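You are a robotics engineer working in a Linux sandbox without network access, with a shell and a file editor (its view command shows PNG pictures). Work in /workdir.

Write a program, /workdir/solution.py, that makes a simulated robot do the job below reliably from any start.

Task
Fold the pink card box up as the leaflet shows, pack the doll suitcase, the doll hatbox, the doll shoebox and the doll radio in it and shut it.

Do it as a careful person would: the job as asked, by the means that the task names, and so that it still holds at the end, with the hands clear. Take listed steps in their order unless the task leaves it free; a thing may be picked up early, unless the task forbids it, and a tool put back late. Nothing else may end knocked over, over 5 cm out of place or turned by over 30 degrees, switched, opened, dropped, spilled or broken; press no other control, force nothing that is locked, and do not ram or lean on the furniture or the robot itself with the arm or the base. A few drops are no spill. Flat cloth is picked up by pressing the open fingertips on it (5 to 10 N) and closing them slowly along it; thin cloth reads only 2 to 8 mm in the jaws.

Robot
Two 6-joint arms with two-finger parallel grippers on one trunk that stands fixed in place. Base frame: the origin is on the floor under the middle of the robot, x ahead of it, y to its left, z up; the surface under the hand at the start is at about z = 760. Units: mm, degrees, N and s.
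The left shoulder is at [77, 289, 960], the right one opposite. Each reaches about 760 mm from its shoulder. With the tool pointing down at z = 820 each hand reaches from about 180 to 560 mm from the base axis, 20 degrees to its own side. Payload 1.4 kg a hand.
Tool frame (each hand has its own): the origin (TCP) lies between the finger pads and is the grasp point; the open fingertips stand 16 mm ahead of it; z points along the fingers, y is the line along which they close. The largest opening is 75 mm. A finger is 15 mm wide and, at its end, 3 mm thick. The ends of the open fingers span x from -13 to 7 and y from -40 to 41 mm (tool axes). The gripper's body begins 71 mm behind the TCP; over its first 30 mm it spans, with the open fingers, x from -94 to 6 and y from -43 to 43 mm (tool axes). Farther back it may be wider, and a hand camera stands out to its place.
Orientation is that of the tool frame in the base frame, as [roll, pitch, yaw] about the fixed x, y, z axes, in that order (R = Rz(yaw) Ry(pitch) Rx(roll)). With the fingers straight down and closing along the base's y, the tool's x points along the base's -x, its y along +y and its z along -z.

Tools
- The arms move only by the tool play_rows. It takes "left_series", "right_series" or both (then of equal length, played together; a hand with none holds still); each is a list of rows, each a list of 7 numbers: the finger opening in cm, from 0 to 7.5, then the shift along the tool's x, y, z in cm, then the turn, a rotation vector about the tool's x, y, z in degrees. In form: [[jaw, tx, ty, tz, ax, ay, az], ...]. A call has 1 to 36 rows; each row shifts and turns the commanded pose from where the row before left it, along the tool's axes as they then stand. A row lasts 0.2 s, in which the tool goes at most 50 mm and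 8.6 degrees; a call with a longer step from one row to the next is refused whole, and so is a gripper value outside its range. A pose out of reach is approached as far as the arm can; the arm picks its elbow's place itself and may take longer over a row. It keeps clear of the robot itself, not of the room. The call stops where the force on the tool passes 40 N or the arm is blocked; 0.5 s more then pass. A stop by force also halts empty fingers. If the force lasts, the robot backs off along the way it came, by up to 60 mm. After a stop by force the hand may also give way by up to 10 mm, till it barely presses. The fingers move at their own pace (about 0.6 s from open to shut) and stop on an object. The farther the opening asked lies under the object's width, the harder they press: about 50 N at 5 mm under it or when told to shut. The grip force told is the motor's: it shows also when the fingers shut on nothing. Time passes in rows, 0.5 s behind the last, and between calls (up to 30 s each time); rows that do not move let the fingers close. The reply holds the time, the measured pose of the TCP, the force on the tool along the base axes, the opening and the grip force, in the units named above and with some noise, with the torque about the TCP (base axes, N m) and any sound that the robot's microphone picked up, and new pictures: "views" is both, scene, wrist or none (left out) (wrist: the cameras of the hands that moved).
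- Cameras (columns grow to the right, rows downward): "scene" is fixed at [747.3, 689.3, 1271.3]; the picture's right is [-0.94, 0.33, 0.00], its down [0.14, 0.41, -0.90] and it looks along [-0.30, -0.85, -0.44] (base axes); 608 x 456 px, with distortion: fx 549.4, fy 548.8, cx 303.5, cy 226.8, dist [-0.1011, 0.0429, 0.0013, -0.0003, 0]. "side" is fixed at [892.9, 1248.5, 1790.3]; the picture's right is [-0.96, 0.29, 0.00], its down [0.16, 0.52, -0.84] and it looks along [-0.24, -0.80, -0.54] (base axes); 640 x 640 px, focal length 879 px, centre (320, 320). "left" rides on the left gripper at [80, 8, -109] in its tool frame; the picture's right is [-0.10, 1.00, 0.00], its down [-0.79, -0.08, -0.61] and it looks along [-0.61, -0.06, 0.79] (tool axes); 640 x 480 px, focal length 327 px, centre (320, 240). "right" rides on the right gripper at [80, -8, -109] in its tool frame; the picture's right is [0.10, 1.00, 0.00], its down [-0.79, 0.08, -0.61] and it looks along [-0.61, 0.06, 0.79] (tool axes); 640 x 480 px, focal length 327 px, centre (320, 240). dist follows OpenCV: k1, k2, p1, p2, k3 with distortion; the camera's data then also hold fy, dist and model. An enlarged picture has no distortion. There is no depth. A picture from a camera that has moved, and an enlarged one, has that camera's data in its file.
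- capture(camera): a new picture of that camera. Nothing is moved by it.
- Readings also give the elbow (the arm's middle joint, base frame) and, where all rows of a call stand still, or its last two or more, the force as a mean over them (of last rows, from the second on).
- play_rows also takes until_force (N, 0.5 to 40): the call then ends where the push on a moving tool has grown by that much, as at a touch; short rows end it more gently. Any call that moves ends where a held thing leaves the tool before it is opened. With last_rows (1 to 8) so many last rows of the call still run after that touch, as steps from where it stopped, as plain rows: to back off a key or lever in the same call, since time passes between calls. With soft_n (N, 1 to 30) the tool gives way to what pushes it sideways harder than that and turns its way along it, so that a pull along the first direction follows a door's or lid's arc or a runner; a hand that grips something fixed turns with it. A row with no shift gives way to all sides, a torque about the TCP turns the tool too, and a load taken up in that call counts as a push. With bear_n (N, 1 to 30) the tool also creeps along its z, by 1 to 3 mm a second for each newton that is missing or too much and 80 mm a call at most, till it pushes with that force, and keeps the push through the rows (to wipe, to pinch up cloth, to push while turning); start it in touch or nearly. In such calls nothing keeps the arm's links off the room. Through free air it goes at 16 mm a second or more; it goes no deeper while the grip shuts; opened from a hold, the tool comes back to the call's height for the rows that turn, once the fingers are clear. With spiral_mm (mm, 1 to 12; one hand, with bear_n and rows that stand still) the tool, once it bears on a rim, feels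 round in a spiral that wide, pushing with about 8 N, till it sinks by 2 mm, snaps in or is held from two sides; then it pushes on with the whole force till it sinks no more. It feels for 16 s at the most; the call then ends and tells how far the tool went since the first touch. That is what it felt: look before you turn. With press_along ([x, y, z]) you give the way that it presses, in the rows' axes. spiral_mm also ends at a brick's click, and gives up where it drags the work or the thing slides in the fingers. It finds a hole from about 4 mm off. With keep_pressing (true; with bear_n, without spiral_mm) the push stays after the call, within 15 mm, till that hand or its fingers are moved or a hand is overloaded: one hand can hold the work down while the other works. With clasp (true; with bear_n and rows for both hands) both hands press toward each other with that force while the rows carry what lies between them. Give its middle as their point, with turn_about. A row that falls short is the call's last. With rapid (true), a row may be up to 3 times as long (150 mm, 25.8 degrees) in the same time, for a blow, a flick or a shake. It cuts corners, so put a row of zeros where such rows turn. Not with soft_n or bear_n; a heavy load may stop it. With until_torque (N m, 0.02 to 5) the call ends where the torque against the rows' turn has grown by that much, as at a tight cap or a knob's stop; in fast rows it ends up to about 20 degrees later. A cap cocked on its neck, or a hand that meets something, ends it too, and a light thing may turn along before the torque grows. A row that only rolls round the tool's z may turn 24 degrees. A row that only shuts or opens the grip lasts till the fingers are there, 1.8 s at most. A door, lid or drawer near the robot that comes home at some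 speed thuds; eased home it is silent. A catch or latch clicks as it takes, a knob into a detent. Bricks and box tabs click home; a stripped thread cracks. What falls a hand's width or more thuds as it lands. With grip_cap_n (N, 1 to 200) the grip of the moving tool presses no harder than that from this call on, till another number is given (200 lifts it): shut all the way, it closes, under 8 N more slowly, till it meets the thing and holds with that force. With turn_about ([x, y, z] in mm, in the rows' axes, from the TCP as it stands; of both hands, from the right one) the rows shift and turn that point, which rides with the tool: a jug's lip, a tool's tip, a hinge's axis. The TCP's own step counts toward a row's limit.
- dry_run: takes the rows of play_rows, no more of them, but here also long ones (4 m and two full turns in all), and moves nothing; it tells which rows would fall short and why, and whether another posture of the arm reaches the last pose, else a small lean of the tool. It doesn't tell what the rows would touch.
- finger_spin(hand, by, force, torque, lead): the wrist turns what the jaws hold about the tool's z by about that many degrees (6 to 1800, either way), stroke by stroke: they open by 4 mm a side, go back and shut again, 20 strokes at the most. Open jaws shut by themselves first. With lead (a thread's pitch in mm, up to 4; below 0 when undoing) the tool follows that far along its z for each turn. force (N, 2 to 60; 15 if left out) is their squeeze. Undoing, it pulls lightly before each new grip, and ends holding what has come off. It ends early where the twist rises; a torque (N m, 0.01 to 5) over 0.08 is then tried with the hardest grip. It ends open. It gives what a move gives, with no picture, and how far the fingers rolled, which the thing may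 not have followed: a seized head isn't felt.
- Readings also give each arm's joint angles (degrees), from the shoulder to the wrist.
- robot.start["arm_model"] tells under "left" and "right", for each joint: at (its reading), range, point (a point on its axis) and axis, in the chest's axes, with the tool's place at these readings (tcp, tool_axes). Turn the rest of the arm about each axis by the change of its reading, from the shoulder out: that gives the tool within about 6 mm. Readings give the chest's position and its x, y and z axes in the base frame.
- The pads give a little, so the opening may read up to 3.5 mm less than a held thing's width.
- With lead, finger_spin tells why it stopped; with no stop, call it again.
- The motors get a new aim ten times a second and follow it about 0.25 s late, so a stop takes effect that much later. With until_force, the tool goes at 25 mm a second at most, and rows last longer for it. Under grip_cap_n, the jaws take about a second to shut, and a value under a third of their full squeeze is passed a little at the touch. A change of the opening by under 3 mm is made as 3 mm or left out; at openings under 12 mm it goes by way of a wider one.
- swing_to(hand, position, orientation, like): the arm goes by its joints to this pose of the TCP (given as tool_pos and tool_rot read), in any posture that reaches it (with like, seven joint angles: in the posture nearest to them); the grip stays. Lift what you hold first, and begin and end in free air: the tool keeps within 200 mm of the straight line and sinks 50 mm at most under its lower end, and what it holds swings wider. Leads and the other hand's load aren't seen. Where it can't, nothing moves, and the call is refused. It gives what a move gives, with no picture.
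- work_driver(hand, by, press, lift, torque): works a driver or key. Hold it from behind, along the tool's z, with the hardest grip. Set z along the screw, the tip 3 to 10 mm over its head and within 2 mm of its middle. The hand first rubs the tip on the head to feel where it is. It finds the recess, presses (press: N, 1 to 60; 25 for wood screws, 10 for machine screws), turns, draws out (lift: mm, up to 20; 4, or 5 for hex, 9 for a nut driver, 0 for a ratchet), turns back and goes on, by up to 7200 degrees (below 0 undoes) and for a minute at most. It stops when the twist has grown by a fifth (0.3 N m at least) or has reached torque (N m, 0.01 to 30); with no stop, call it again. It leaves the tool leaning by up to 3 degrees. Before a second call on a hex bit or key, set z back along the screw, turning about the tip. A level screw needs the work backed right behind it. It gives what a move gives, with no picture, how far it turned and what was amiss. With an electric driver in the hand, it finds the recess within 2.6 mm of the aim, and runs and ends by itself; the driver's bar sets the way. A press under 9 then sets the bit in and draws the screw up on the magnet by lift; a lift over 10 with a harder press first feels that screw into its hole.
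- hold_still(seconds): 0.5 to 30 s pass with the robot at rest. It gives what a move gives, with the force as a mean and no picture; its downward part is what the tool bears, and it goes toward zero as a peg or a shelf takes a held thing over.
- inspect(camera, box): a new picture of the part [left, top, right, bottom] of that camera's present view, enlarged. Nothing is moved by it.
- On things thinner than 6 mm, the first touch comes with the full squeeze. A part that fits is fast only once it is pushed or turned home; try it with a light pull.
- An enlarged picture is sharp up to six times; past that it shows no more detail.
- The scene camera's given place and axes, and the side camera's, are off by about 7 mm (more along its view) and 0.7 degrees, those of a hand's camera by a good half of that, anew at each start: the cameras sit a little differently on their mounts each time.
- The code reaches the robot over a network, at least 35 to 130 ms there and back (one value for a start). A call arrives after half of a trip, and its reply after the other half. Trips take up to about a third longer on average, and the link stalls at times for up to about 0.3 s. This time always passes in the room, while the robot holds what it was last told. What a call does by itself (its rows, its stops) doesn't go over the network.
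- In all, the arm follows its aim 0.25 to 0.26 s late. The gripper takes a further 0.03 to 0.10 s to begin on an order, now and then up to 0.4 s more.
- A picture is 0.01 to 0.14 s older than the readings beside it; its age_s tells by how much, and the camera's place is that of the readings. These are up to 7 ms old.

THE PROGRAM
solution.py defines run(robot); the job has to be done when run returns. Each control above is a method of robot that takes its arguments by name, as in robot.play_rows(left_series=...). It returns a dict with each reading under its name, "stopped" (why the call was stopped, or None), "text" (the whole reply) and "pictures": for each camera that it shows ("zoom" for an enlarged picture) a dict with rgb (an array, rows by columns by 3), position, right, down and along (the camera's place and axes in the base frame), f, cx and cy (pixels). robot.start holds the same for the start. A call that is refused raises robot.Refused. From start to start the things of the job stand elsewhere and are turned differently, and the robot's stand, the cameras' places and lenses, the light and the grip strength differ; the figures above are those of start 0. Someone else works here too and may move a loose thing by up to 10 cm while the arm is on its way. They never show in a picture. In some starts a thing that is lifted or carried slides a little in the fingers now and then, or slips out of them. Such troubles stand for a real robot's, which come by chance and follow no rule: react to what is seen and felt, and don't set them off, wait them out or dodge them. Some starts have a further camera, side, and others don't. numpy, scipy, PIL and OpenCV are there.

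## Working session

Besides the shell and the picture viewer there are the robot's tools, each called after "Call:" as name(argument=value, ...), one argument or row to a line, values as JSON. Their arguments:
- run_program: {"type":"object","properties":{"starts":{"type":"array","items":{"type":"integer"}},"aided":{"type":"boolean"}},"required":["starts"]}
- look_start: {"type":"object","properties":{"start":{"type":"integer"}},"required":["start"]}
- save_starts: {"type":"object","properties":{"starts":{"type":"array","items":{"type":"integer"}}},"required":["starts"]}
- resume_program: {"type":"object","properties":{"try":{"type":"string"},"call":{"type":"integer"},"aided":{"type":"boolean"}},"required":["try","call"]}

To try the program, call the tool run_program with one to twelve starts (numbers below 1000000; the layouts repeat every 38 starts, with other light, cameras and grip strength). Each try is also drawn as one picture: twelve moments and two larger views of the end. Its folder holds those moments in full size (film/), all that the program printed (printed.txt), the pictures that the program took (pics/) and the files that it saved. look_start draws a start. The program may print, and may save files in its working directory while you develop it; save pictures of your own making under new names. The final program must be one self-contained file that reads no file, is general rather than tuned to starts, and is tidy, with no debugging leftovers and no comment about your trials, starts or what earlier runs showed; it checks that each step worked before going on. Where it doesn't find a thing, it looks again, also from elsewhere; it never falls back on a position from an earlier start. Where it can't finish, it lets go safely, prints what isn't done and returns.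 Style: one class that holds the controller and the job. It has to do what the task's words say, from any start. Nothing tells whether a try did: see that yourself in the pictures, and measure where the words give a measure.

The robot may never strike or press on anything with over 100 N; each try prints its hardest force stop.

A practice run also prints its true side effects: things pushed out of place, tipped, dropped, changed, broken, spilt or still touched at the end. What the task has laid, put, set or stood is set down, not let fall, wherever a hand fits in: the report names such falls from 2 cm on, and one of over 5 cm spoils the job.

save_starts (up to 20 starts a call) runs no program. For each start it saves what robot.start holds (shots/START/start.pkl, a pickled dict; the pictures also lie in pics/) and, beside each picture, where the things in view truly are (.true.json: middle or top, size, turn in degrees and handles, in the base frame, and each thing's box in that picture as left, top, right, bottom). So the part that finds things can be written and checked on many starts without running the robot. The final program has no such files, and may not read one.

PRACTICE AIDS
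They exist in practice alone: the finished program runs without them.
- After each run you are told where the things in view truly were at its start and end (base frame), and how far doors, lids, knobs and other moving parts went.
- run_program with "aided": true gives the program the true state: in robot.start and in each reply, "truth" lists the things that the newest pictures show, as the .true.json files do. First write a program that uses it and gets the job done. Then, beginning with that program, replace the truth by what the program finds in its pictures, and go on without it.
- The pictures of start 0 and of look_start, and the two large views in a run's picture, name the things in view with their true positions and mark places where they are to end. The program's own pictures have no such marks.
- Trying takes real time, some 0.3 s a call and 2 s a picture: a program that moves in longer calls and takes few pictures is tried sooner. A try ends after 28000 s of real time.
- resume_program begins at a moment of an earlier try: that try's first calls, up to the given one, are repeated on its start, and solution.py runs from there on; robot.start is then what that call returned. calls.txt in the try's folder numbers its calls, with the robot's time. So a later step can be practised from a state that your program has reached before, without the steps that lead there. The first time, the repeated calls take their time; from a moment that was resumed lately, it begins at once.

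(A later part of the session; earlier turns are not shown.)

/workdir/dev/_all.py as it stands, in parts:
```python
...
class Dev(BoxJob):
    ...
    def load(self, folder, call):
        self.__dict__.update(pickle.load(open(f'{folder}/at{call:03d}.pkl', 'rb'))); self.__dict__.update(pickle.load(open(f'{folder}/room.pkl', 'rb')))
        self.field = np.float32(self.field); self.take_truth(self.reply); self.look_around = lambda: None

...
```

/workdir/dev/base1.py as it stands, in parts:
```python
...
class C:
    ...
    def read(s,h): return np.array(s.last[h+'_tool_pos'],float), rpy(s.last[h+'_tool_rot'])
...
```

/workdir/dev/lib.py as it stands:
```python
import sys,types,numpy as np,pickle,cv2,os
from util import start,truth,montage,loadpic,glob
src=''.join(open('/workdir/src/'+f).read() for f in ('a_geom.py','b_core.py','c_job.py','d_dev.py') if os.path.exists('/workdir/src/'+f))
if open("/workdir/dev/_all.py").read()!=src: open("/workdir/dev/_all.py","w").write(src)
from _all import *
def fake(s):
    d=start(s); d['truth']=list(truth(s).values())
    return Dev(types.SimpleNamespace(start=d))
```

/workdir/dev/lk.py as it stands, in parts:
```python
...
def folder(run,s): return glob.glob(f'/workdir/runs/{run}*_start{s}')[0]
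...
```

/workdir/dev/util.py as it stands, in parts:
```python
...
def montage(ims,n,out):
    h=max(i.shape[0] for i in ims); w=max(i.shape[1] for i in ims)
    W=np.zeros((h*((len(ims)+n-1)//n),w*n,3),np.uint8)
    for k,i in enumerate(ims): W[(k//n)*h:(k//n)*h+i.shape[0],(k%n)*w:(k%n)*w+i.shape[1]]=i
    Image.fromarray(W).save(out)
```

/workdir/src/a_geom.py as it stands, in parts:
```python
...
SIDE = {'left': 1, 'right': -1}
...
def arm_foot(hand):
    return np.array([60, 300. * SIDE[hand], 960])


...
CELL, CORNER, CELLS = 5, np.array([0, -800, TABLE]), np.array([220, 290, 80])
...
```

```bash
cd /workdir; ls shots/0 shots/0/pics; python - <<'E'
import json,glob,numpy as np
f=glob.glob('shots/0/**/*.true.json',recursive=True)[0]
print(open(f).read()[:1200])
E
cat dev/off.py; cat dev/lk.py; cat dev/lg.py
```

```text
shots/0:
pics
start.pkl

shots/0/pics:
000_left.json
000_left.png
000_left.true.json
000_right.json
000_right.png
000_right.true.json
000_scene.json
000_scene.png
000_scene.true.json
000_side.json
000_side.png
000_side.true.json
{"time_s": 0.0, "things": [{"name": "pink card box", "centre": [411.0, -192.0, 762.0], "size": [193.0, 143.0, 3.0], "yaw": -137.0, "tilt": 0, "foot_top_z": [760.0, 763.0], "box": [288, 301, 393, 366]}, {"name": "doll suitcase", "centre": [576.0, 14.0, 773.0], "size": [60.0, 48.0, 18.0], "yaw": 33.0, "tilt": 0, "foot_top_z": [764.0, 782.0], "box": [274, 387, 310, 416]}, {"name": "pink card box inside", "top": [412.0, -194.0, 763.0], "size": [166.0, 106.0], "yaw": -137.0}, {"name": "doll hatbox", "centre": [655.0, 62.0, 773.0], "size": [44.0, 44.0, 18.0], "yaw": 29.0, "tilt": 0, "foot_top_z": [764.0, 782.0], "box": [242, 413, 267, 436]}, {"name": "doll shoebox", "centre": [535.0, 89.0, 773.0], "size": [50.0, 30.0, 18.0], "yaw":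 22.0, "tilt": 0, "foot_top_z": [764.0, 782.0], "box": [308, 409, 340, 435]}, {"name": "doll radio", "centre": [615.0, 134.0, 772.0], "size": [52.0, 30.0, 17.0], "yaw": 35.0, "tilt": 0, "foot_top_z": [764.0, 781.0], "box": [271, 433, 302, 460]}, {"name": "pink card box right side", "centre": [323.0, -275.0, 762.0], "moves": "turns", "axis": [-0.68, 0.73, 0.0], "pivot": [340.0, -258.0, 762.0], "now": 0.0, "shut_open": [90.0, 0.0], "box": [337, 292, 402, 319]}, {
"""offline dry run: ideal robot, no physics"""
from lib import *
import _all,sys,time,inspect,traceback
class Ideal:
    def __init__(s,st):
        s.start=st; s.q={h:np.array(st[h+'_joint angles'])[[0,1,3,4,5,6]] for h in SIDE}; s.w={h:75. for h in SIDE}; s.n=0; s.t=0
    def play_rows(s,left_series=None,right_series=None,**k):
        r={'stopped':None,'text':''}; s.n+=1; s.t+=.6+.2*len(left_series or right_series)
        for h,rows in (('left',left_series),('right',right_series)):
            for row in rows or []: s.w[h]=row[0]*10
            s.q[h]=s.c.goal[h]
            r[h+'_joint angles']=np.insert(s.q[h],2,0); r[h+'_grip_width']=s.w[h]; r[h+'_contact_force']=[0,0,0]
        return r
class Off(BoxJob):
    verbose=True
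    def __init__(c,s):
        d=start(s); r=Ideal(d); super().__init__(r); r.c=c; c.s=s; c.log=[]
        t=truth(s)['pink card box']; c.x[BOX]=[*t['centre'][:2],t['yaw']]
        h,c.table,c.items=pickle.load(open(f'/workdir/dev/maps/{s}.pkl','rb')); c.field=distance_field(h); c.h=h
        c.t0=time.time()
    def say(c,*a):
        c.log.append(' '.join(map(str,a)))
        if c.verbose: print(*a,flush=True)
    def trace(c,*a):
        if a[0]=='STEP': c.step=a[1]
    def look_around(c):
        for h in SIDE: c.goal[h]=PARK; c.aim[h]=forward(h,PARK); c.robot.q[h]=PARK
        c.reply=c.robot.play_rows(left_series=[[7.5,0,0,0,0,0,0]])
    def look(c,**e):
        c.x[CREASES]=c.angles(**e); c.robot.t+=1
        if e: c.say(f'  {c.step}', 'ok', c.last, f't={c.robot.t:.0f} real {time.time()-c.t0:.0f}')
        if e.get('top')==89: c.clicks=2
    def choose(c,moves,busy=None):
        r=super().choose(moves,busy); c.last=r[0]; return r
    def spot(c,*a,**k): return True
    def clamp(c,hand,jaw,force=200):
        w=super().clamp(hand,jaw,force); f=inspect.stack()[1].frame.f_locals
        return f['move'].width if jaw==0 and hasattr(f.get('move'),'width') else w
    def carry(c,moves,t):
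        super().carry(moves,t); c.say('  carried',moves[0].item,c.last, f't={c.robot.t:.0f} real {time.time()-c.t0:.0f}')
    def slide(c,poses):
        c.say('  slide from',c.x[BOX],'to',poses[-1],'in',len(poses),f'real {time.time()-c.t0:.0f}'); super().slide(poses)
    def advance(c,groups):
        try: super().advance(groups)
        except Trouble as e: c.say('  TROUBLE',[s.name for s in groups[0]],e); c.nt=getattr(c,'nt',0)+1
        if getattr(c,'nt',0)>2: raise GivenUp('too many troubles')
def setang(c,**k): c.x[CREASES]=c.angles(**k)
def why(c):
    """print why variants fail"""
    def options(hand, move, count):
        r=BoxJob.options(c,hand,move,count)
        q,room=c.joints(hand,move.places,move.axes); ok=np.nonzero(room.min(1)>5)[0][:60]
        print('  opt',hand,len(r[0]),'reach',(room.min(1)>5).sum(),'/',len(room), 'best',r[2][:1])
        if len(r[0])<12 and len(ok):
            for k,(jaw,shape) in enumerate(zip(move.jaws,move.shapes)):
                g=c.gaps(hand,q[ok,k],jaw,shape,skip=('arm',*move.skip))
                bad={n:(round(float(v.max()),1),round(float((v>(-3 if n in move.touch else 1.5)).mean()),2)) for n,v in g.items() if (v>(-3 if n in move.touch else 1.5)).mean()<.5}
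                if bad: print('     key',k,bad)
        elif len(ok)==0: print('     room per key',room.max(0).round(0))
        return r
    c.options=options
def draw(c,extra=()):
    im=cv2.applyColorMap(np.uint8(np.clip(c.h/330,0,1)*255),cv2.COLORMAP_TURBO)[...,::-1].copy(); im[c.table>0]=90; im[:36,73:247]//=2
    im=cv2.resize(im,None,fx=3,fy=3,interpolation=cv2.INTER_NEAREST)
    px=lambda p:np.int32(((p[...,:2]-CORNER[:2])/CELL*3+1)[...,::-1])
    for pose,col in [(c.x[BOX],(255,150,170)),*[(e,(0,255,0)) for e in extra]]:
        fr=c.shape()
        for k,n in enumerate(NAMES):
            o=PANELS[n][3]@fr[0][k][:,:2].T+fr[1][k]; cv2.polylines(im,[px(in_room(np.array([pose]),o)[0])],True,col,1)
    for n,p in c.items.items(): cv2.polylines(im,[px(item_points(n,p))],True,(255,255,0),1)
    for h in SIDE: cv2.circle(im,px(arm_foot(h)).tolist(),5,(255,0,0),-1)
    im=im[570:0:-1,780:90:-1].copy(); cv2.putText(im,str(c.s),(2,22),0,.8,(255,255,255)); return im
def real(run,s,call):
    '''an ideal robot in the state that a real run had'''
    f=glob.glob(f'/workdir/runs/{run}*_start{s}')[0]; c=Off(s%38)
    c.__dict__.update(pickle.load(open(f'{f}/at{call:03d}.pkl','rb'))); c.__dict__.update(pickle.load(open(f'{f}/room.pkl','rb'))); c.field=np.float32(c.field)
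    c.h=(c.field==0).sum(2)*5.; c.h[:40]=0; c.robot.q=dict(c.goal); c.robot.w=dict(c.jaw); c.look_around=lambda:None
    c.reply=c.robot.play_rows(left_series=[[c.jaw['left']/10,0,0,0,0,0,0]]); return c
def whyway(c):
    def bring(ends,margin=10):
        try: return BoxJob.bring(c,ends,margin)
        except Trouble:
            for h,(q,j) in ends.items():
                for tag,qq,jj in (('start',c.reading(h),c.jaw[h]),('end',q,j)):
                    g=c.gaps(h,qq,max(j,c.jaw[h])); print('   way',h,tag,qq.round(),{k:round(float(v)) for k,v in g.items() if v<15})
            raise
    c.bring=bring
if __name__=='__main__':
    for s in map(int,sys.argv[1:]):
        c=Off(s); print('== layout',s,c.x[BOX],flush=True)
        try: c.work()
        except Exception: print(traceback.format_exc()[-1200:])
        pickle.dump((c.x,c.items,c.log),open(f'/tmp/off{s}.pkl','wb'))
from lib import *
import sys
def folder(run,s): return glob.glob(f'/workdir/runs/{run}*_start{s}')[0]
def load(path):
    d=pickle.load(open(path,'rb'))
    for p in d['pics']:
        p['rgb']=cv2.imdecode(p['rgb'],1); p['image']=np.float32(cv2.GaussianBlur(p['rgb'].astype(np.float32),(0,0),.6)/d['white'][p['name']])
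    return d
_c=None
def job(d):
    global _c
    if _c is None: _c=BoxJob(types.SimpleNamespace(start=start(0)))
    c=_c; c.x=d['x'].copy(); c.P=d['P'].copy(); c.random=np.random.default_rng(0); c.items=dict(d.get('items',{})); return c
def overlay(c,p,x=None,z=1.3):
    x=c.x if x is None else x
    im=cv2.resize(p['rgb'],None,fx=z,fy=z,interpolation=cv2.INTER_CUBIC); axes,eye=c.camera(p,x); fr=panel_frames(x[CREASES])
    def px(P):
        s=(P-eye)@axes; return np.int32(((project(p,s)+.5)*z-.5)*8),s[...,2]>20
    for k,n in enumerate(NAMES):
        o=PANELS[n][3]; o=np.concatenate([np.linspace(a,b,int(np.linalg.norm(b-a)/4)+2) for a,b in zip(o,np.roll(o,-1,0))])
        P=np.c_[o,0*o[:,0]+1.5]@fr[0][k].T+fr[1][k]; u,ok=px(P); ok&=~card_between(fr,eye,P,np.full(len(P),k),.98)
        for a in u[ok]: cv2.circle(im,a.tolist(),6,(0,255,0),-1,cv2.LINE_AA,3)
    for h in SIDE:
        pl,t=c.tool(h,p['joints'][h],x)
        for side in (1,-1):
            F=finger_points(side,p['openings'][h])@t.T+pl; u,ok=px(F)
            if ok.all():
                for j in (0,3): cv2.polylines(im,[np.ascontiguousarray(u[:,j])],False,(255,255,0),1,cv2.LINE_AA,3)
    return im
if __name__=='__main__':
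    d=load(f'{folder(sys.argv[1],sys.argv[2])}/look{int(sys.argv[3]):03d}.pkl'); c=job(d)
    if len(sys.argv)>4: c.x[CREASES]=d['true']
    print(d['who'],d['names'],'true',d['true'].round(),'sd',np.sqrt(np.diag(c.P))[[0,1,2]].round(2))
    for h in SIDE: print(h,c.x[ARM[h]].round(1))
    montage([cv2.resize(overlay(c,p,z=720/p['rgb'].shape[1]),(720,540)) for p in d['pics']],2,'/workdir/m1.png')
"""lg.py RUN START [from-call [to-call]] : show a log; lg.py RUN : summary"""
import sys,glob,re
run=sys.argv[1]
if len(sys.argv)>2:
    lo=int(sys.argv[3]) if len(sys.argv)>3 else 0; hi=int(sys.argv[4]) if len(sys.argv)>4 else 9999; call=0
    for l in open(glob.glob(f'/workdir/runs/{run}*_start{sys.argv[2]}/log.txt')[0]):
        m=re.match(r' *(?:ADVANCE call |!! )?(\d+) ',l)
        if m: call=int(m[1])
        if lo<=call<=hi:
            l=re.sub(r'(-?\d+\.\d*)',lambda m:str(round(float(m[1]))),l.rstrip()); l=re.sub(r' +',' ',l).replace('[ ','[').replace(' ]',']').replace('array','')
            if not l.startswith('ADVANCE'): print(re.sub(r' t=\d+/\d+','',l)[:170])
else:
    for f in sorted(sum((glob.glob(f'/workdir/runs/{r}*_start*/log.txt') for r in run.split(',')),[])):
        o=[]; ang={}; cur=None
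        def close():
            if cur: o.append(f"{cur[0]}@{cur[1]}" + (f"={ang.get(cur[0],0)}" if cur[0] in ang else ''))
        for l in open(f):
            for n,v in re.findall(r'(\w+)=(-?\d+)',l): ang[n]=v
            if l.startswith('ADVANCE'): close(); cur=None; call=l.split()[2]
            elif 'STEP' in l: cur=(l.split()[1],call)
            elif 'slide from' in l: cur=('>'+l.split()[-1],call)
            elif l.startswith('TROUBLE'): close(); cur=None; o.append('!('+l[8:48].strip()+')')
            elif 'passed its limit' in l: o.append('!STOP')
        close(); print(f.split('/')[-2],' '.join(o),'t',ang.get('t'))
```

```bash
cd /workdir; python - <<'E'
import json,glob,numpy as np
names={}
for d in sorted(glob.glob('shots/*')):
    for f in glob.glob(d+'/**/*.true.json',recursive=True):
        for o in json.load(open(f))['things']:
            if 'pink' not in o['name']: names[o['name']]=names.get(o['name'],0)+1
print(names)
E
cat dev/lib.py; cat dev/mkmaps.py | head -40
```

```text
{'doll suitcase': 152, 'doll hatbox': 152, 'doll shoebox': 152, 'doll radio': 152, 'small white tray': 24, 'twist tie': 8}
import sys,types,numpy as np,pickle,cv2,os
from util import start,truth,montage,loadpic,glob
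src=''.join(open('/workdir/src/'+f).read() for f in ('a_geom.py','b_core.py','c_job.py','d_dev.py') if os.path.exists('/workdir/src/'+f))
if open("/workdir/dev/_all.py").read()!=src: open("/workdir/dev/_all.py","w").write(src)
from _all import *
def fake(s):
    d=start(s); d['truth']=list(truth(s).values())
    return Dev(types.SimpleNamespace(start=d))
from sv import *
import _all
def cloth(s):
    c=fake(s); p=c.develop('side',c.reply['pictures']['side']); v=c.view(p); im=lookup(v,v.image,GROUND+2*Z)
    m=(im[...,2]>im[...,0]*1.1)&(im[...,1]>im[...,0]*1.05)&(im[...,0]>.6*im[...,2])&(im[...,0]>60)
    T=truth(s); tray=np.mean([T['doll '+n]['centre'] for n in ITEMS],0)
    m&=(np.linalg.norm(GROUND-tray,axis=-1)<480)&(GROUND[...,0]>tray[0])&(GROUND[...,1]>tray[1]-330)
    lab,n=ndimage.label(grown(m,2,-4,2)); k=np.bincount(lab.ravel())[1:].argmax()+1
    return GROUND[lab==k].mean(0),(lab==k).sum()
x,P,al,tr=pickle.load(open('/tmp/cal13.pkl','rb')); c=fake(13); c.x=x
for p in al: p['image']=np.float32(p['image'])
c.find_items(al); keep={}; df=_all.distance_field
_all.distance_field=lambda h:(keep.update(h=h),df(h))[1]
c.map_room(al); H=keep['h']; tray=np.mean([p[:2] for p in c.items.values()],0)
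H[np.linalg.norm(GROUND[...,:2]-tray,axis=-1)<150]=0
ref=cloth(13)[0]; SQ=(3,5,10,16,20,27,29,36); ims=[]
B,o=c.box_frame(); tie=B@[-200,180,0]+o
for s in range(38):
    at,n=cloth(s); R=about(Z,-45. if s in SQ else 0.); G=(GROUND-at)@R.T+ref
    h=H[cells(G[...,:2])]*((G[...,0]>60)&(G[...,1]>-795))
    T=truth(s); its={n:np.r_[T['doll '+n]['centre'][:2],T['doll '+n]['yaw'],4.] for n in ITEMS}
    tc=np.mean([p[:2] for p in its.values()],0); L=(GROUND-np.r_[tc,0])@about(Z,its['suitcase'][2]-4)
    h=np.where((abs(L[...,0])<106)&(abs(L[...,1])<96),12,h)
    edge=(G[...,:2]-[326,115])@unit(np.array([1.,-1.]))
    t=T['pink card box']; pose=np.r_[t['centre'][:2],t['yaw']]; cp=in_room(pose[None],card_points(c.shape()))[0]
    card=np.zeros(h.shape); card[cells(cp[:,:2])]=1; card=grown(card,4,-4); h=h*(card==0)
    tab=((edge>0)&(grown(h>0,4)==0)&(np.linalg.norm(G-tie,axis=-1)>45)&(GROUND[...,0]>185)|(grown(card,5)>0))&(h==0)
    pickle.dump((h,inside(tab),its),open(f'/workdir/dev/maps/{s}.pkl','wb'))
    im=cv2.applyColorMap(np.uint8(np.clip(h/330,0,1)*255),cv2.COLORMAP_TURBO)[...,::-1].copy(); im[tab]=90; im[card>0]=(255,150,170); im[:36,73:247]//=2
    im=im[190:10:-1,250:30:-1].copy(); cv2.putText(im,f'{s} {n}',(2,12),0,.45,(255,255,255)); ims.append(im)
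montage(ims,7,'/workdir/m1.png')
```

```bash
cd /workdir/dev; cat > t64.py <<'E'
from lk import *
ims=[]
for s in (25,34,3,0,9,33):
    r=pickle.load(open(folder('060',s)+'/room.pkl','rb')); f=np.float32(r['field']); h=((f==0)*np.arange(80)).max(2)*5.
    im=cv2.applyColorMap(np.uint8(np.clip(h/330,0,1)*255),cv2.COLORMAP_TURBO)[...,::-1].copy(); im[r['table']>0]=90
    im=cv2.resize(im,None,fx=2,fy=2,interpolation=cv2.INTER_NEAREST)
    for hh in SIDE:
        p=np.int32(((arm_foot(hh)[:2]-CORNER[:2])/CELL*2)[::-1]).tolist(); cv2.circle(im,p,int(237/5*2),(255,255,255),1)
    im=im[::-1,::-1].copy(); cv2.putText(im,str(s),(2,22),0,.8,(255,255,255)); ims.append(im)
montage(ims,3,'/workdir/m1.png')
E
python t64.py
```

```text
(no output)
```

View /workdir/m1.png

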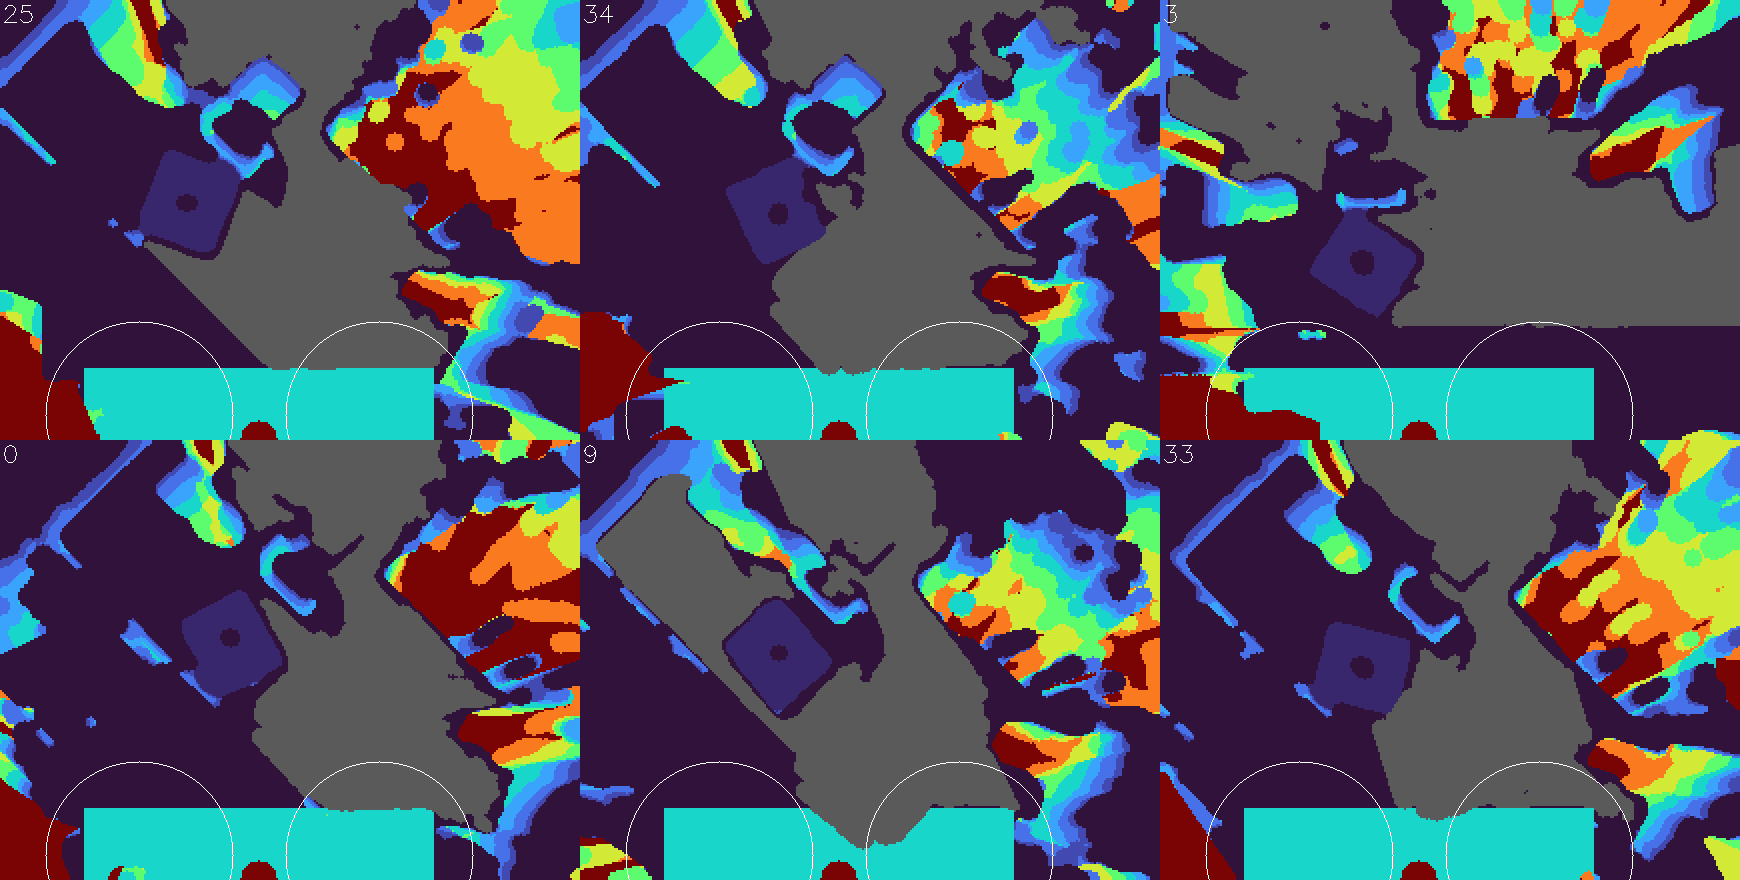

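```bash
cd /workdir/dev; cat ../src/e20.py; python lg.py 060; python lg.py 060 9 95 125; cat ../runs/061*/log.txt | cut -c1-150 | head -50
```

```text
def run(robot):
    c = Dev(robot); c.load('/workdir/runs/060_start9', 99)
    first = True
    for lean, press, pitch in ((6, 2, 25), (6, 6, 25), (11, 2, 25), (11, 6, 25), (16, 6, 25), (2, 6, 25), (6, 2, 35), (11, 6, 35), (6, 2, 14), (11, 6, 14)):
        def upright(across, _, p=35, count=3000):
            axes, side, merit = BoxJob.upright(c, across, (lean - .5, lean + .5), p, count)
            return axes, side, -.5 * abs(-10 * merit - pitch)
        c.upright = upright
        move = c.edge_stroke('sideR', 48.1, (-30, 10), 176, MIDDLE, 32); move.hands = ['left']
        try: hand, move = c.arrange([move])
        except Trouble as e: print(lean, press, pitch, e); continue
        tip, out = move.tips[0], move.out
        c.follow(hand, move.places[1] - 1.5 * Z, move.axes[1], tip=tip)
        base = c.stay(hand)
        c.follow(hand, base, forces=-12 * out - press * Z, tip=tip)
        at = c.stay(hand); p, R = c.tool(hand); res = []
        for z, up in ((0, 0), (3, .3), (6, .6), (9, 1)):
            c.follow(hand, at + z * Z, forces=up * Z - 12 * out, tip=tip, step=1.6)
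            q, Q = c.tool(hand); res.append(f"{(q + Q @ tip)[[0, 2]]} {c.tr['right side']['now']:.0f}")
        print(lean, press, 'tilt', round(acos(-move.axes[1][2, 2])), 'x_z', round(move.axes[1][2, 0], 2), (p + R @ tip)[[0, 2]], ' | '.join(res))
        c.follow(hand, [c.stay(hand) + 3 * Z, move.places[0] + 4 * out], move.axes[1], tip=tip, step=8)
060_start0 sideL@41 !(the arms find no free way) sideL@45 !(the arms find no free way) sideL@49 !(the arms find no free way) sideL@53 !(the arms find no free way) sideL@57 !(the arms find no free way) sideL@61 !(the arms find no free way) sideL@65 !(the arms find no free way) sideL@69 !(the arms find no free way) sideL@73 !(the arms find no free way) sideL@77 !(the arms find no free way) sideL@81 !(the arms find no free way) sideL@85 !(the arms find no free way) sideL@89 !(the arms find no free way) sideL@93 !(the arms find no free way) sideL@97 !(the arms find no free way) sideL@101 !(the arms find no free way) sideL@105 !(the arms find no free way) sideL@109 !(the arms find no free way) sideL@113 !(the arms find no free way) sideL@117 !(the arms find no free way) sideL@121 !(the arms find no free way) sideL@125 !(the arms find no free way) sideL@129 !(the arms find no free way) sideL@133 !(the arms find no free way) sideL@137 !(the arms find no free way) sideL@141 !(the arms find no free way) sideL@145 !(the arms find no free way) sideL@149 !(the arms find no free way) sideL@153 !(the arms find no free way) sideL@157 !(the arms find no free way) sideL@161 !(the arms find no free way) sideL@165 !(the arms find no free way) sideL@169 !(the arms find no free way) sideL@173 !(the arms find no free way) sideL@177 !(the arms find no free way) sideL@181 !(the arms find no free way) sideL@185 !(the arms find no free way) sideL@189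 !(the arms find no free way) sideL@193 !(the arms find no free way) sideL@197 !(the arms find no free way) sideL@201 !(the arms find no free way) sideL@205 !(the arms find no free way) sideL@209 !(the arms find no free way) sideL@213 !(the arms find no free way) sideL@217 !(the arms find no free way) sideL@221 !(the arms find no free way) sideL@225 !(the arms find no free way) sideL@229 !(the arms find no free way) sideL@233 !(the arms find no free way) sideL@237 !(the arms find no free way) sideL@241 !(the arms find no free way) sideL@245 !(the arms find no free way) sideL@249 !(the arms find no free way) sideL@253 !(the arms find no free way) sideL@257 !(the arms find no free way) sideL@261 !(the arms find no free way) sideL@265 !(the arms find no free way) sideL@269 !(the arms find no free way) sideL@273 !(the arms find no free way) sideL@277 !(the arms find no free way) sideL@281 !(the arms find no free way) sideL@285 !(the arms find no free way) sideL@289 !(the arms find no free way) sideL@293 !(the arms find no free way) sideL@297 !(the arms find no free way) sideL@301 !(the arms find no free way) sideL@305 !(the arms find no free way) sideL@309 !(the arms find no free way) sideL@313 !(the arms find no free way) sideL@317 !(the arms find no free way) t None
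060_start25 sideL@40 sideR@55=83 sideL@85=87 rearL@114=5 rearR@130=94 earL@143=94 earR@158=93 rearL@174=94 front@190=7 inner@211=68 !(the left arm was stopped: stopped in row) inner@244=96 !(the box has moved) tabs@250 !(the box has moved) tabs@256 tabs@268 tabs@279 tabs@290 t 542
060_start3 sideL@40 !(the arms find no free way) sideL@44 !(the arms find no free way) sideL@48 !(the arms find no free way) sideL@52 !(the arms find no free way) sideL@56 !(the arms find no free way) sideL@60 !(the arms find no free way) sideL@64 !(the arms find no free way) sideL@68 !(the arms find no free way) sideL@72 !(the arms find no free way) sideL@76 !(the arms find no free way) sideL@80 !(the arms find no free way) sideL@84 !(the arms find no free way) sideL@88 !(the arms find no free way) sideL@92 !(the arms find no free way) sideL@96 !(the arms find no free way) sideL@100 !(the arms find no free way) sideL@104 !(the arms find no free way) sideL@108 !(the arms find no free way) sideL@112 !(the arms find no free way) sideL@116 !(the arms find no free way) sideL@120 !(the arms find no free way) sideL@124 !(the arms find no free way) sideL@128 !(the arms find no free way) sideL@132 !(the arms find no free way) sideL@136 !(the arms find no free way) sideL@140 !(the arms find no free way) sideL@144 !(the arms find no free way) sideL@148 !(the arms find no free way) sideL@152 !(the arms find no free way) sideL@156 !(the arms find no free way) sideL@160 !(the arms find no free way) sideL@164 !(the arms find no free way) sideL@168 !(the arms find no free way) sideL@172 !(the arms find no free way) sideL@176 !(the arms find no free way) sideL@180 !(the arms find no free way) sideL@184 !(the arms find no free way) sideL@188 !(the arms find no free way) sideL@192 !(the arms find no free way) sideL@196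 !(the arms find no free way) sideL@200 !(the arms find no free way) sideL@204 !(the arms find no free way) sideL@208 !(the arms find no free way) sideL@212 !(the arms find no free way) sideL@216 !(the arms find no free way) sideL@220 !(the arms find no free way) sideL@224 !(the arms find no free way) sideL@228 !(the arms find no free way) sideL@232 !(the arms find no free way) sideL@236 !(the arms find no free way) sideL@240 !(the arms find no free way) sideL@244 !(the arms find no free way) sideL@248 !(the arms find no free way) sideL@252 !(the arms find no free way) sideL@256 !(the arms find no free way) sideL@260 !(the arms find no free way) sideL@264 !(the arms find no free way) sideL@268 !(the arms find no free way) sideL@272 !(the arms find no free way) sideL@276 !(the arms find no free way) sideL@280 !(the arms find no free way) sideL@284 !(the arms find no free way) sideL@288 !(the arms find no free way) sideL@292 !(the arms find no free way) sideL@296 !(the arms find no free way) sideL@300 !(the arms find no free way) sideL@304 !(the arms find no free way) sideL@308 !(the arms find no free way) sideL@312 !(the arms find no free way) sideL@316 !(the arms find no free way) t None
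060_start33 sideL@39=86 sideR@67=83 rearL@98=93 rearR@114=94 earL@130=94 >7@147 earR@163=94 >8@178 front@195=8 inner@213=106 tabs@240 tabs@253 tabs@264 tabs@275 t 513
060_start34 sideL@40=90 sideR@70=86 rearL@101=94 rearR@118=93 earL@133=168 earR@151=169 front@167=7 inner@188=2 inner@215=9 inner@238=8 inner@261=9 t 573
060_start9 sideL@41 !(the right arm was stopped: out of reach) sideL@53=85 >18@81 sideR@99 sideR@115 sideR@128 sideR@141 t 300
 95 r let_go tip [-101 4 61] err [1 5 -2] F [0 1 -1] w 36
 look 6 box off [0 0 0]
 STEP sideR
 chose left q [42 64 53 46 84 6] lean 21 at [122 1 20] hold (([-47, -45, 19]), 12) 1s
 look 7 box off [0 0 0]
107 r pin tip [-50 -40 1] err [-2 5 -1] F [-5 1 28] w 0 back=-0
108 l break_crease tip [149 3 0] err [-1 1 2] F [0 2 4] w 60
109 l break_crease tip [137 4 2] err [-12 2 2] F [10 1 4] w 61
110 l break_crease tip [76 10 34] err [-44 6 -4] F [0 0 0] w 60
111 l break_crease tip [153 7 32] err [0 6 -8] F [0 3 -1] w 60
 look 8 box off [0 0 1]
 STEP sideR
 chose left q [42 60 60 42 84 6] lean 21 at [122 9 20] hold (([-47, -45, 19]), 12) 1s
 look 9 box off [0 0 0]
121 l break_crease tip [149 12 1] err [-1 2 3] F [0 0 3] w 60
122 l break_crease tip [136 14 2] err [-12 2 1] F [11 -2 2] w 61
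123 l break_crease tip [69 26 28] err [-50 12 -11] F [1 3 0] w 60 box [355 -177 54]
124 l break_crease tip [153 12 40] err [-1 2 0] F [0 5 0] w 60
 look 10 box off [0 0 0]
   chose left q [42.5 57.1 67.2 33.6 85.   6.3] lean 26 at [121.7   3.9  20.1] hold (array([-53.3, -47.2,  18.9]), 4) 1s
   look 7 box off [-0.6 -0.2  0.3] sideL=85 earL=-42 rearL=-42 box [ 361. -176.   51.]
107 r pin tip [-52.5 -34.3   1.5] err [ 0.4  7.  -0.5] F [-4.   1.  28.9] w 0.0  t=225/331
108 l run tip [148.4   4.6   0.7] err [-1.2  1.3  2.2] F [-0.4  0.5  3.4] w 59.8  t=228/337
109 l run tip [136.8   6.2   1.5] err [-11.6   1.7   0.8] F [11.   0.7  1.6] w 61.0  t=229/341
110 l run tip [135.1   5.8   2. ] err [-1.7 -0.4  0.5] F [11.8  1.6 -0.7] w 61.1  t=230/343
111 l run tip [135.1   5.9   3.9] err [-1.7 -0.4 -0.6] F [11.4  0.3 -1.5] w 61.1 sideR=2 t=231/345
112 l run tip [135.1   6.    5.8] err [-1.7 -0.2 -1.7] F [12.2 -0.1 -1.5] w 61.1 sideR=4 t=232/348
113 l run tip [135.1   6.4   7. ] err [-1.7  0.1 -3.6] F [11.1 -5.  -2.5] w 61.0 sideR=6 t=233/351
114 l run tip [154.8   5.5  23.5] err [ 1.2  2.3 -6.5] F [ 0.4  0.1 -1.1] w 60.0 sideR=1 t=235/356
   chose left q [42.7 57.  67.4 33.2 85.3  6.4] lean 26 at [121.6   3.5  20. ] hold (array([-53.3, -47.2,  18.9]), 4) 0s
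   look 8 box off [ 0.3 -0.   0.4] 
120 l run tip [149.2   3.2   1.1] err [-0.4  0.4  2.6] F [-0.4  1.1  2.6] w 59.8  t=239/368
121 l run tip [136.1   6.7   0.6] err [-13.1   3.5  -0.5] F [10.8  0.7  5.7] w 61.0  t=240/371
122 l run tip [135.6   6.    1.7] err [-0.5 -0.8  1.1] F [11.5  0.8  1.5] w 61.1  t=241/374
123 l run tip [135.5   5.5   4.1] err [-0.5 -1.2  0.4] F [11.2  2.  -1. ] w 61.1 sideR=3 t=242/376
124 l run tip [135.6   6.2   4.2] err [-0.5 -0.5 -2.4] F [10.7  3.2 -1.5] w 61.0 sideR=4 t=243/378
125 l run tip [135.6   5.7   5.5] err [-0.5 -1.  -4.1] F [11.   0.5 -2.3] w 61.0  t=244/380
126 l run tip [153.5   5.3  24.5] err [-0.1  2.5 -5.5] F [-0.8  2.2 -0.8] w 60.0 sideR=1 t=246/385
   chose left q [40.8 60.  61.4 36.1 79.9  7. ] lean 27 at [123.5  -8.7  22.4] hold (array([-53.3, -47.2,  18.9]), 4) 0s
   look 9 box off [0.1 0.  0.5] 
132 l run tip [149.3  -7.5   0.2] err [-0.3  1.9  1.7] F [-0.3 -0.3  3.7] w 59.8  t=250/395
133 l run tip [135.7  -6.    1.5] err [-13.6   1.4   1.2] F [10.9  3.6  2.7] w 61.0  t=252/398
134 l run tip [135.3  -6.4   2.6] err [-0.4 -0.4  1.1] F [11.8  1.7  2.2] w 61.0  t=252/400
135 l run tip [135.3  -6.7   4.6] err [-0.5 -0.7  0.1] F [12.3 -3.6 -1.6] w 61.1 sideR=3 t=253/402
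136 l run tip [135.3  -6.2   4.5] err [-0.4 -0.2 -3. ] F [12.3 -0.5 -2.7] w 61.1  t=254/404
137 l run tip [135.2  -6.6   6.6] err [-0.5 -0.6 -3.8] F [11.9 -1.4 -1.5] w 61.1 sideR=5 t=255/406
138 l run tip [155.3  -5.4  24.8] err [ 1.7  4.  -5.2] F [-0.2  2.9 -1.4] w 60.0 sideR=1 t=258/411
   chose left q [40.8 60.2 61.1 36.  80.   7.2] lean 27 at [123.5 -10.5  22.4] hold (array([-53.3, -47.2,  18.9]), 4) 0s
   look 10 box off [-0.2 -0.1  0.5] 
144 l run tip [150.3  -8.8   0.2] err [0.7 2.4 1.7] F [0.6 0.6 3.9] w 59.8  t=261/421
145 l run tip [137.3  -6.3   0.9] err [-13.    2.5   0.8] F [9.8 0.9 7.2] w 60.8  t=263/424
146 l run tip [136.2  -7.    2.1] err [-1.1 -0.7  1.2] F [10.7 -1.2  2.2] w 61.0  t=264/426
147 l run tip [136.4  -6.9   3.1] err [-0.9 -0.6 -0.8] F [12.3  2.5 -1.1] w 61.1 sideR=2 t=265/428
148 l run tip [136.2  -7.1   3.7] err [-1.1 -0.8 -3.2] F [12.2 -1.7 -0.9] w 61.1  t=266/431
149 l run tip [136.1  -6.6   6.9] err [-1.2 -0.4 -3. ] F [10.9 -1.8 -1.5] w 61.1 sideR=7 t=267/433
150 l run tip [154.4  -7.5  23.6] err [ 0.8  3.7 -6.4] F [ 0.3  2.7 -0.6] w 60.0 sideR=1 t=269/438
   chose left q [39.3 61.3 59.1 37.1 75.4  7.7] lean 29 at [125.2 -13.   24.3] hold (array([-53.3, -47.2,  18.9]), 4) 0s
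   look 11 box off [-0.1  0.   0.6] 
156 l run tip [148.4 -11.7   0.7] err [-1.2  1.9  2.2] F [ 0.4 -0.8  3.2] w 59.8  t=273/448
157 l run tip [137.1  -8.7   1.6] err [-11.3   3.    0.8] F [10.6 -4.2  5.4] w 60.8  t=274/451
158 l run tip [136.1  -9.7   2.3] err [-1.  -0.9  0.8] F [11.3  0.2  0.9] w 61.0  t=275/453
159 l run tip [136.   -9.9   4.4] err [-1.1 -1.2 -0.1] F [11.  -1.7 -0.9] w 61.1 sideR=2 t=276/455
160 l run tip [136.1  -9.3   3.8] err [-1.1 -0.5 -3.8] F [10.8  0.1 -1.6] w 61.0  t=277/457
161 l run tip [136.   -9.3   6.3] err [-1.1 -0.6 -4.3] F [11.9 -0.6 -3.3] w 61.0 sideR=5 t=278/460
162 l run tip [153.6  -8.9  18.8] err [  0.    4.7 -11.2] F [ 0.1  3.4 -0.3] w 60.0 sideR=1 t=280/464
   chose left q [44.1 59.9 61.8 36.1 89.5  6.4] lean 25 at [120.3  -7.4  18. ] hold (array([-51. , -20.6,  19.3]), 14) 0s
163 r unpin tip [-52.7 -35.4  33.6] err [ 0.5  5.9 -1.8] F [-0.1 -0.5 -1.3] w 0.0  t=283/470
   look 12 box off [-0.6 -0.2 -0.4] 
170 r pin tip [-51.7 -16.2   1.6] err [ 0.2  5.5 -0.4] F [-4.3 -0.6 27.9] w 0.0  t=290/480
```

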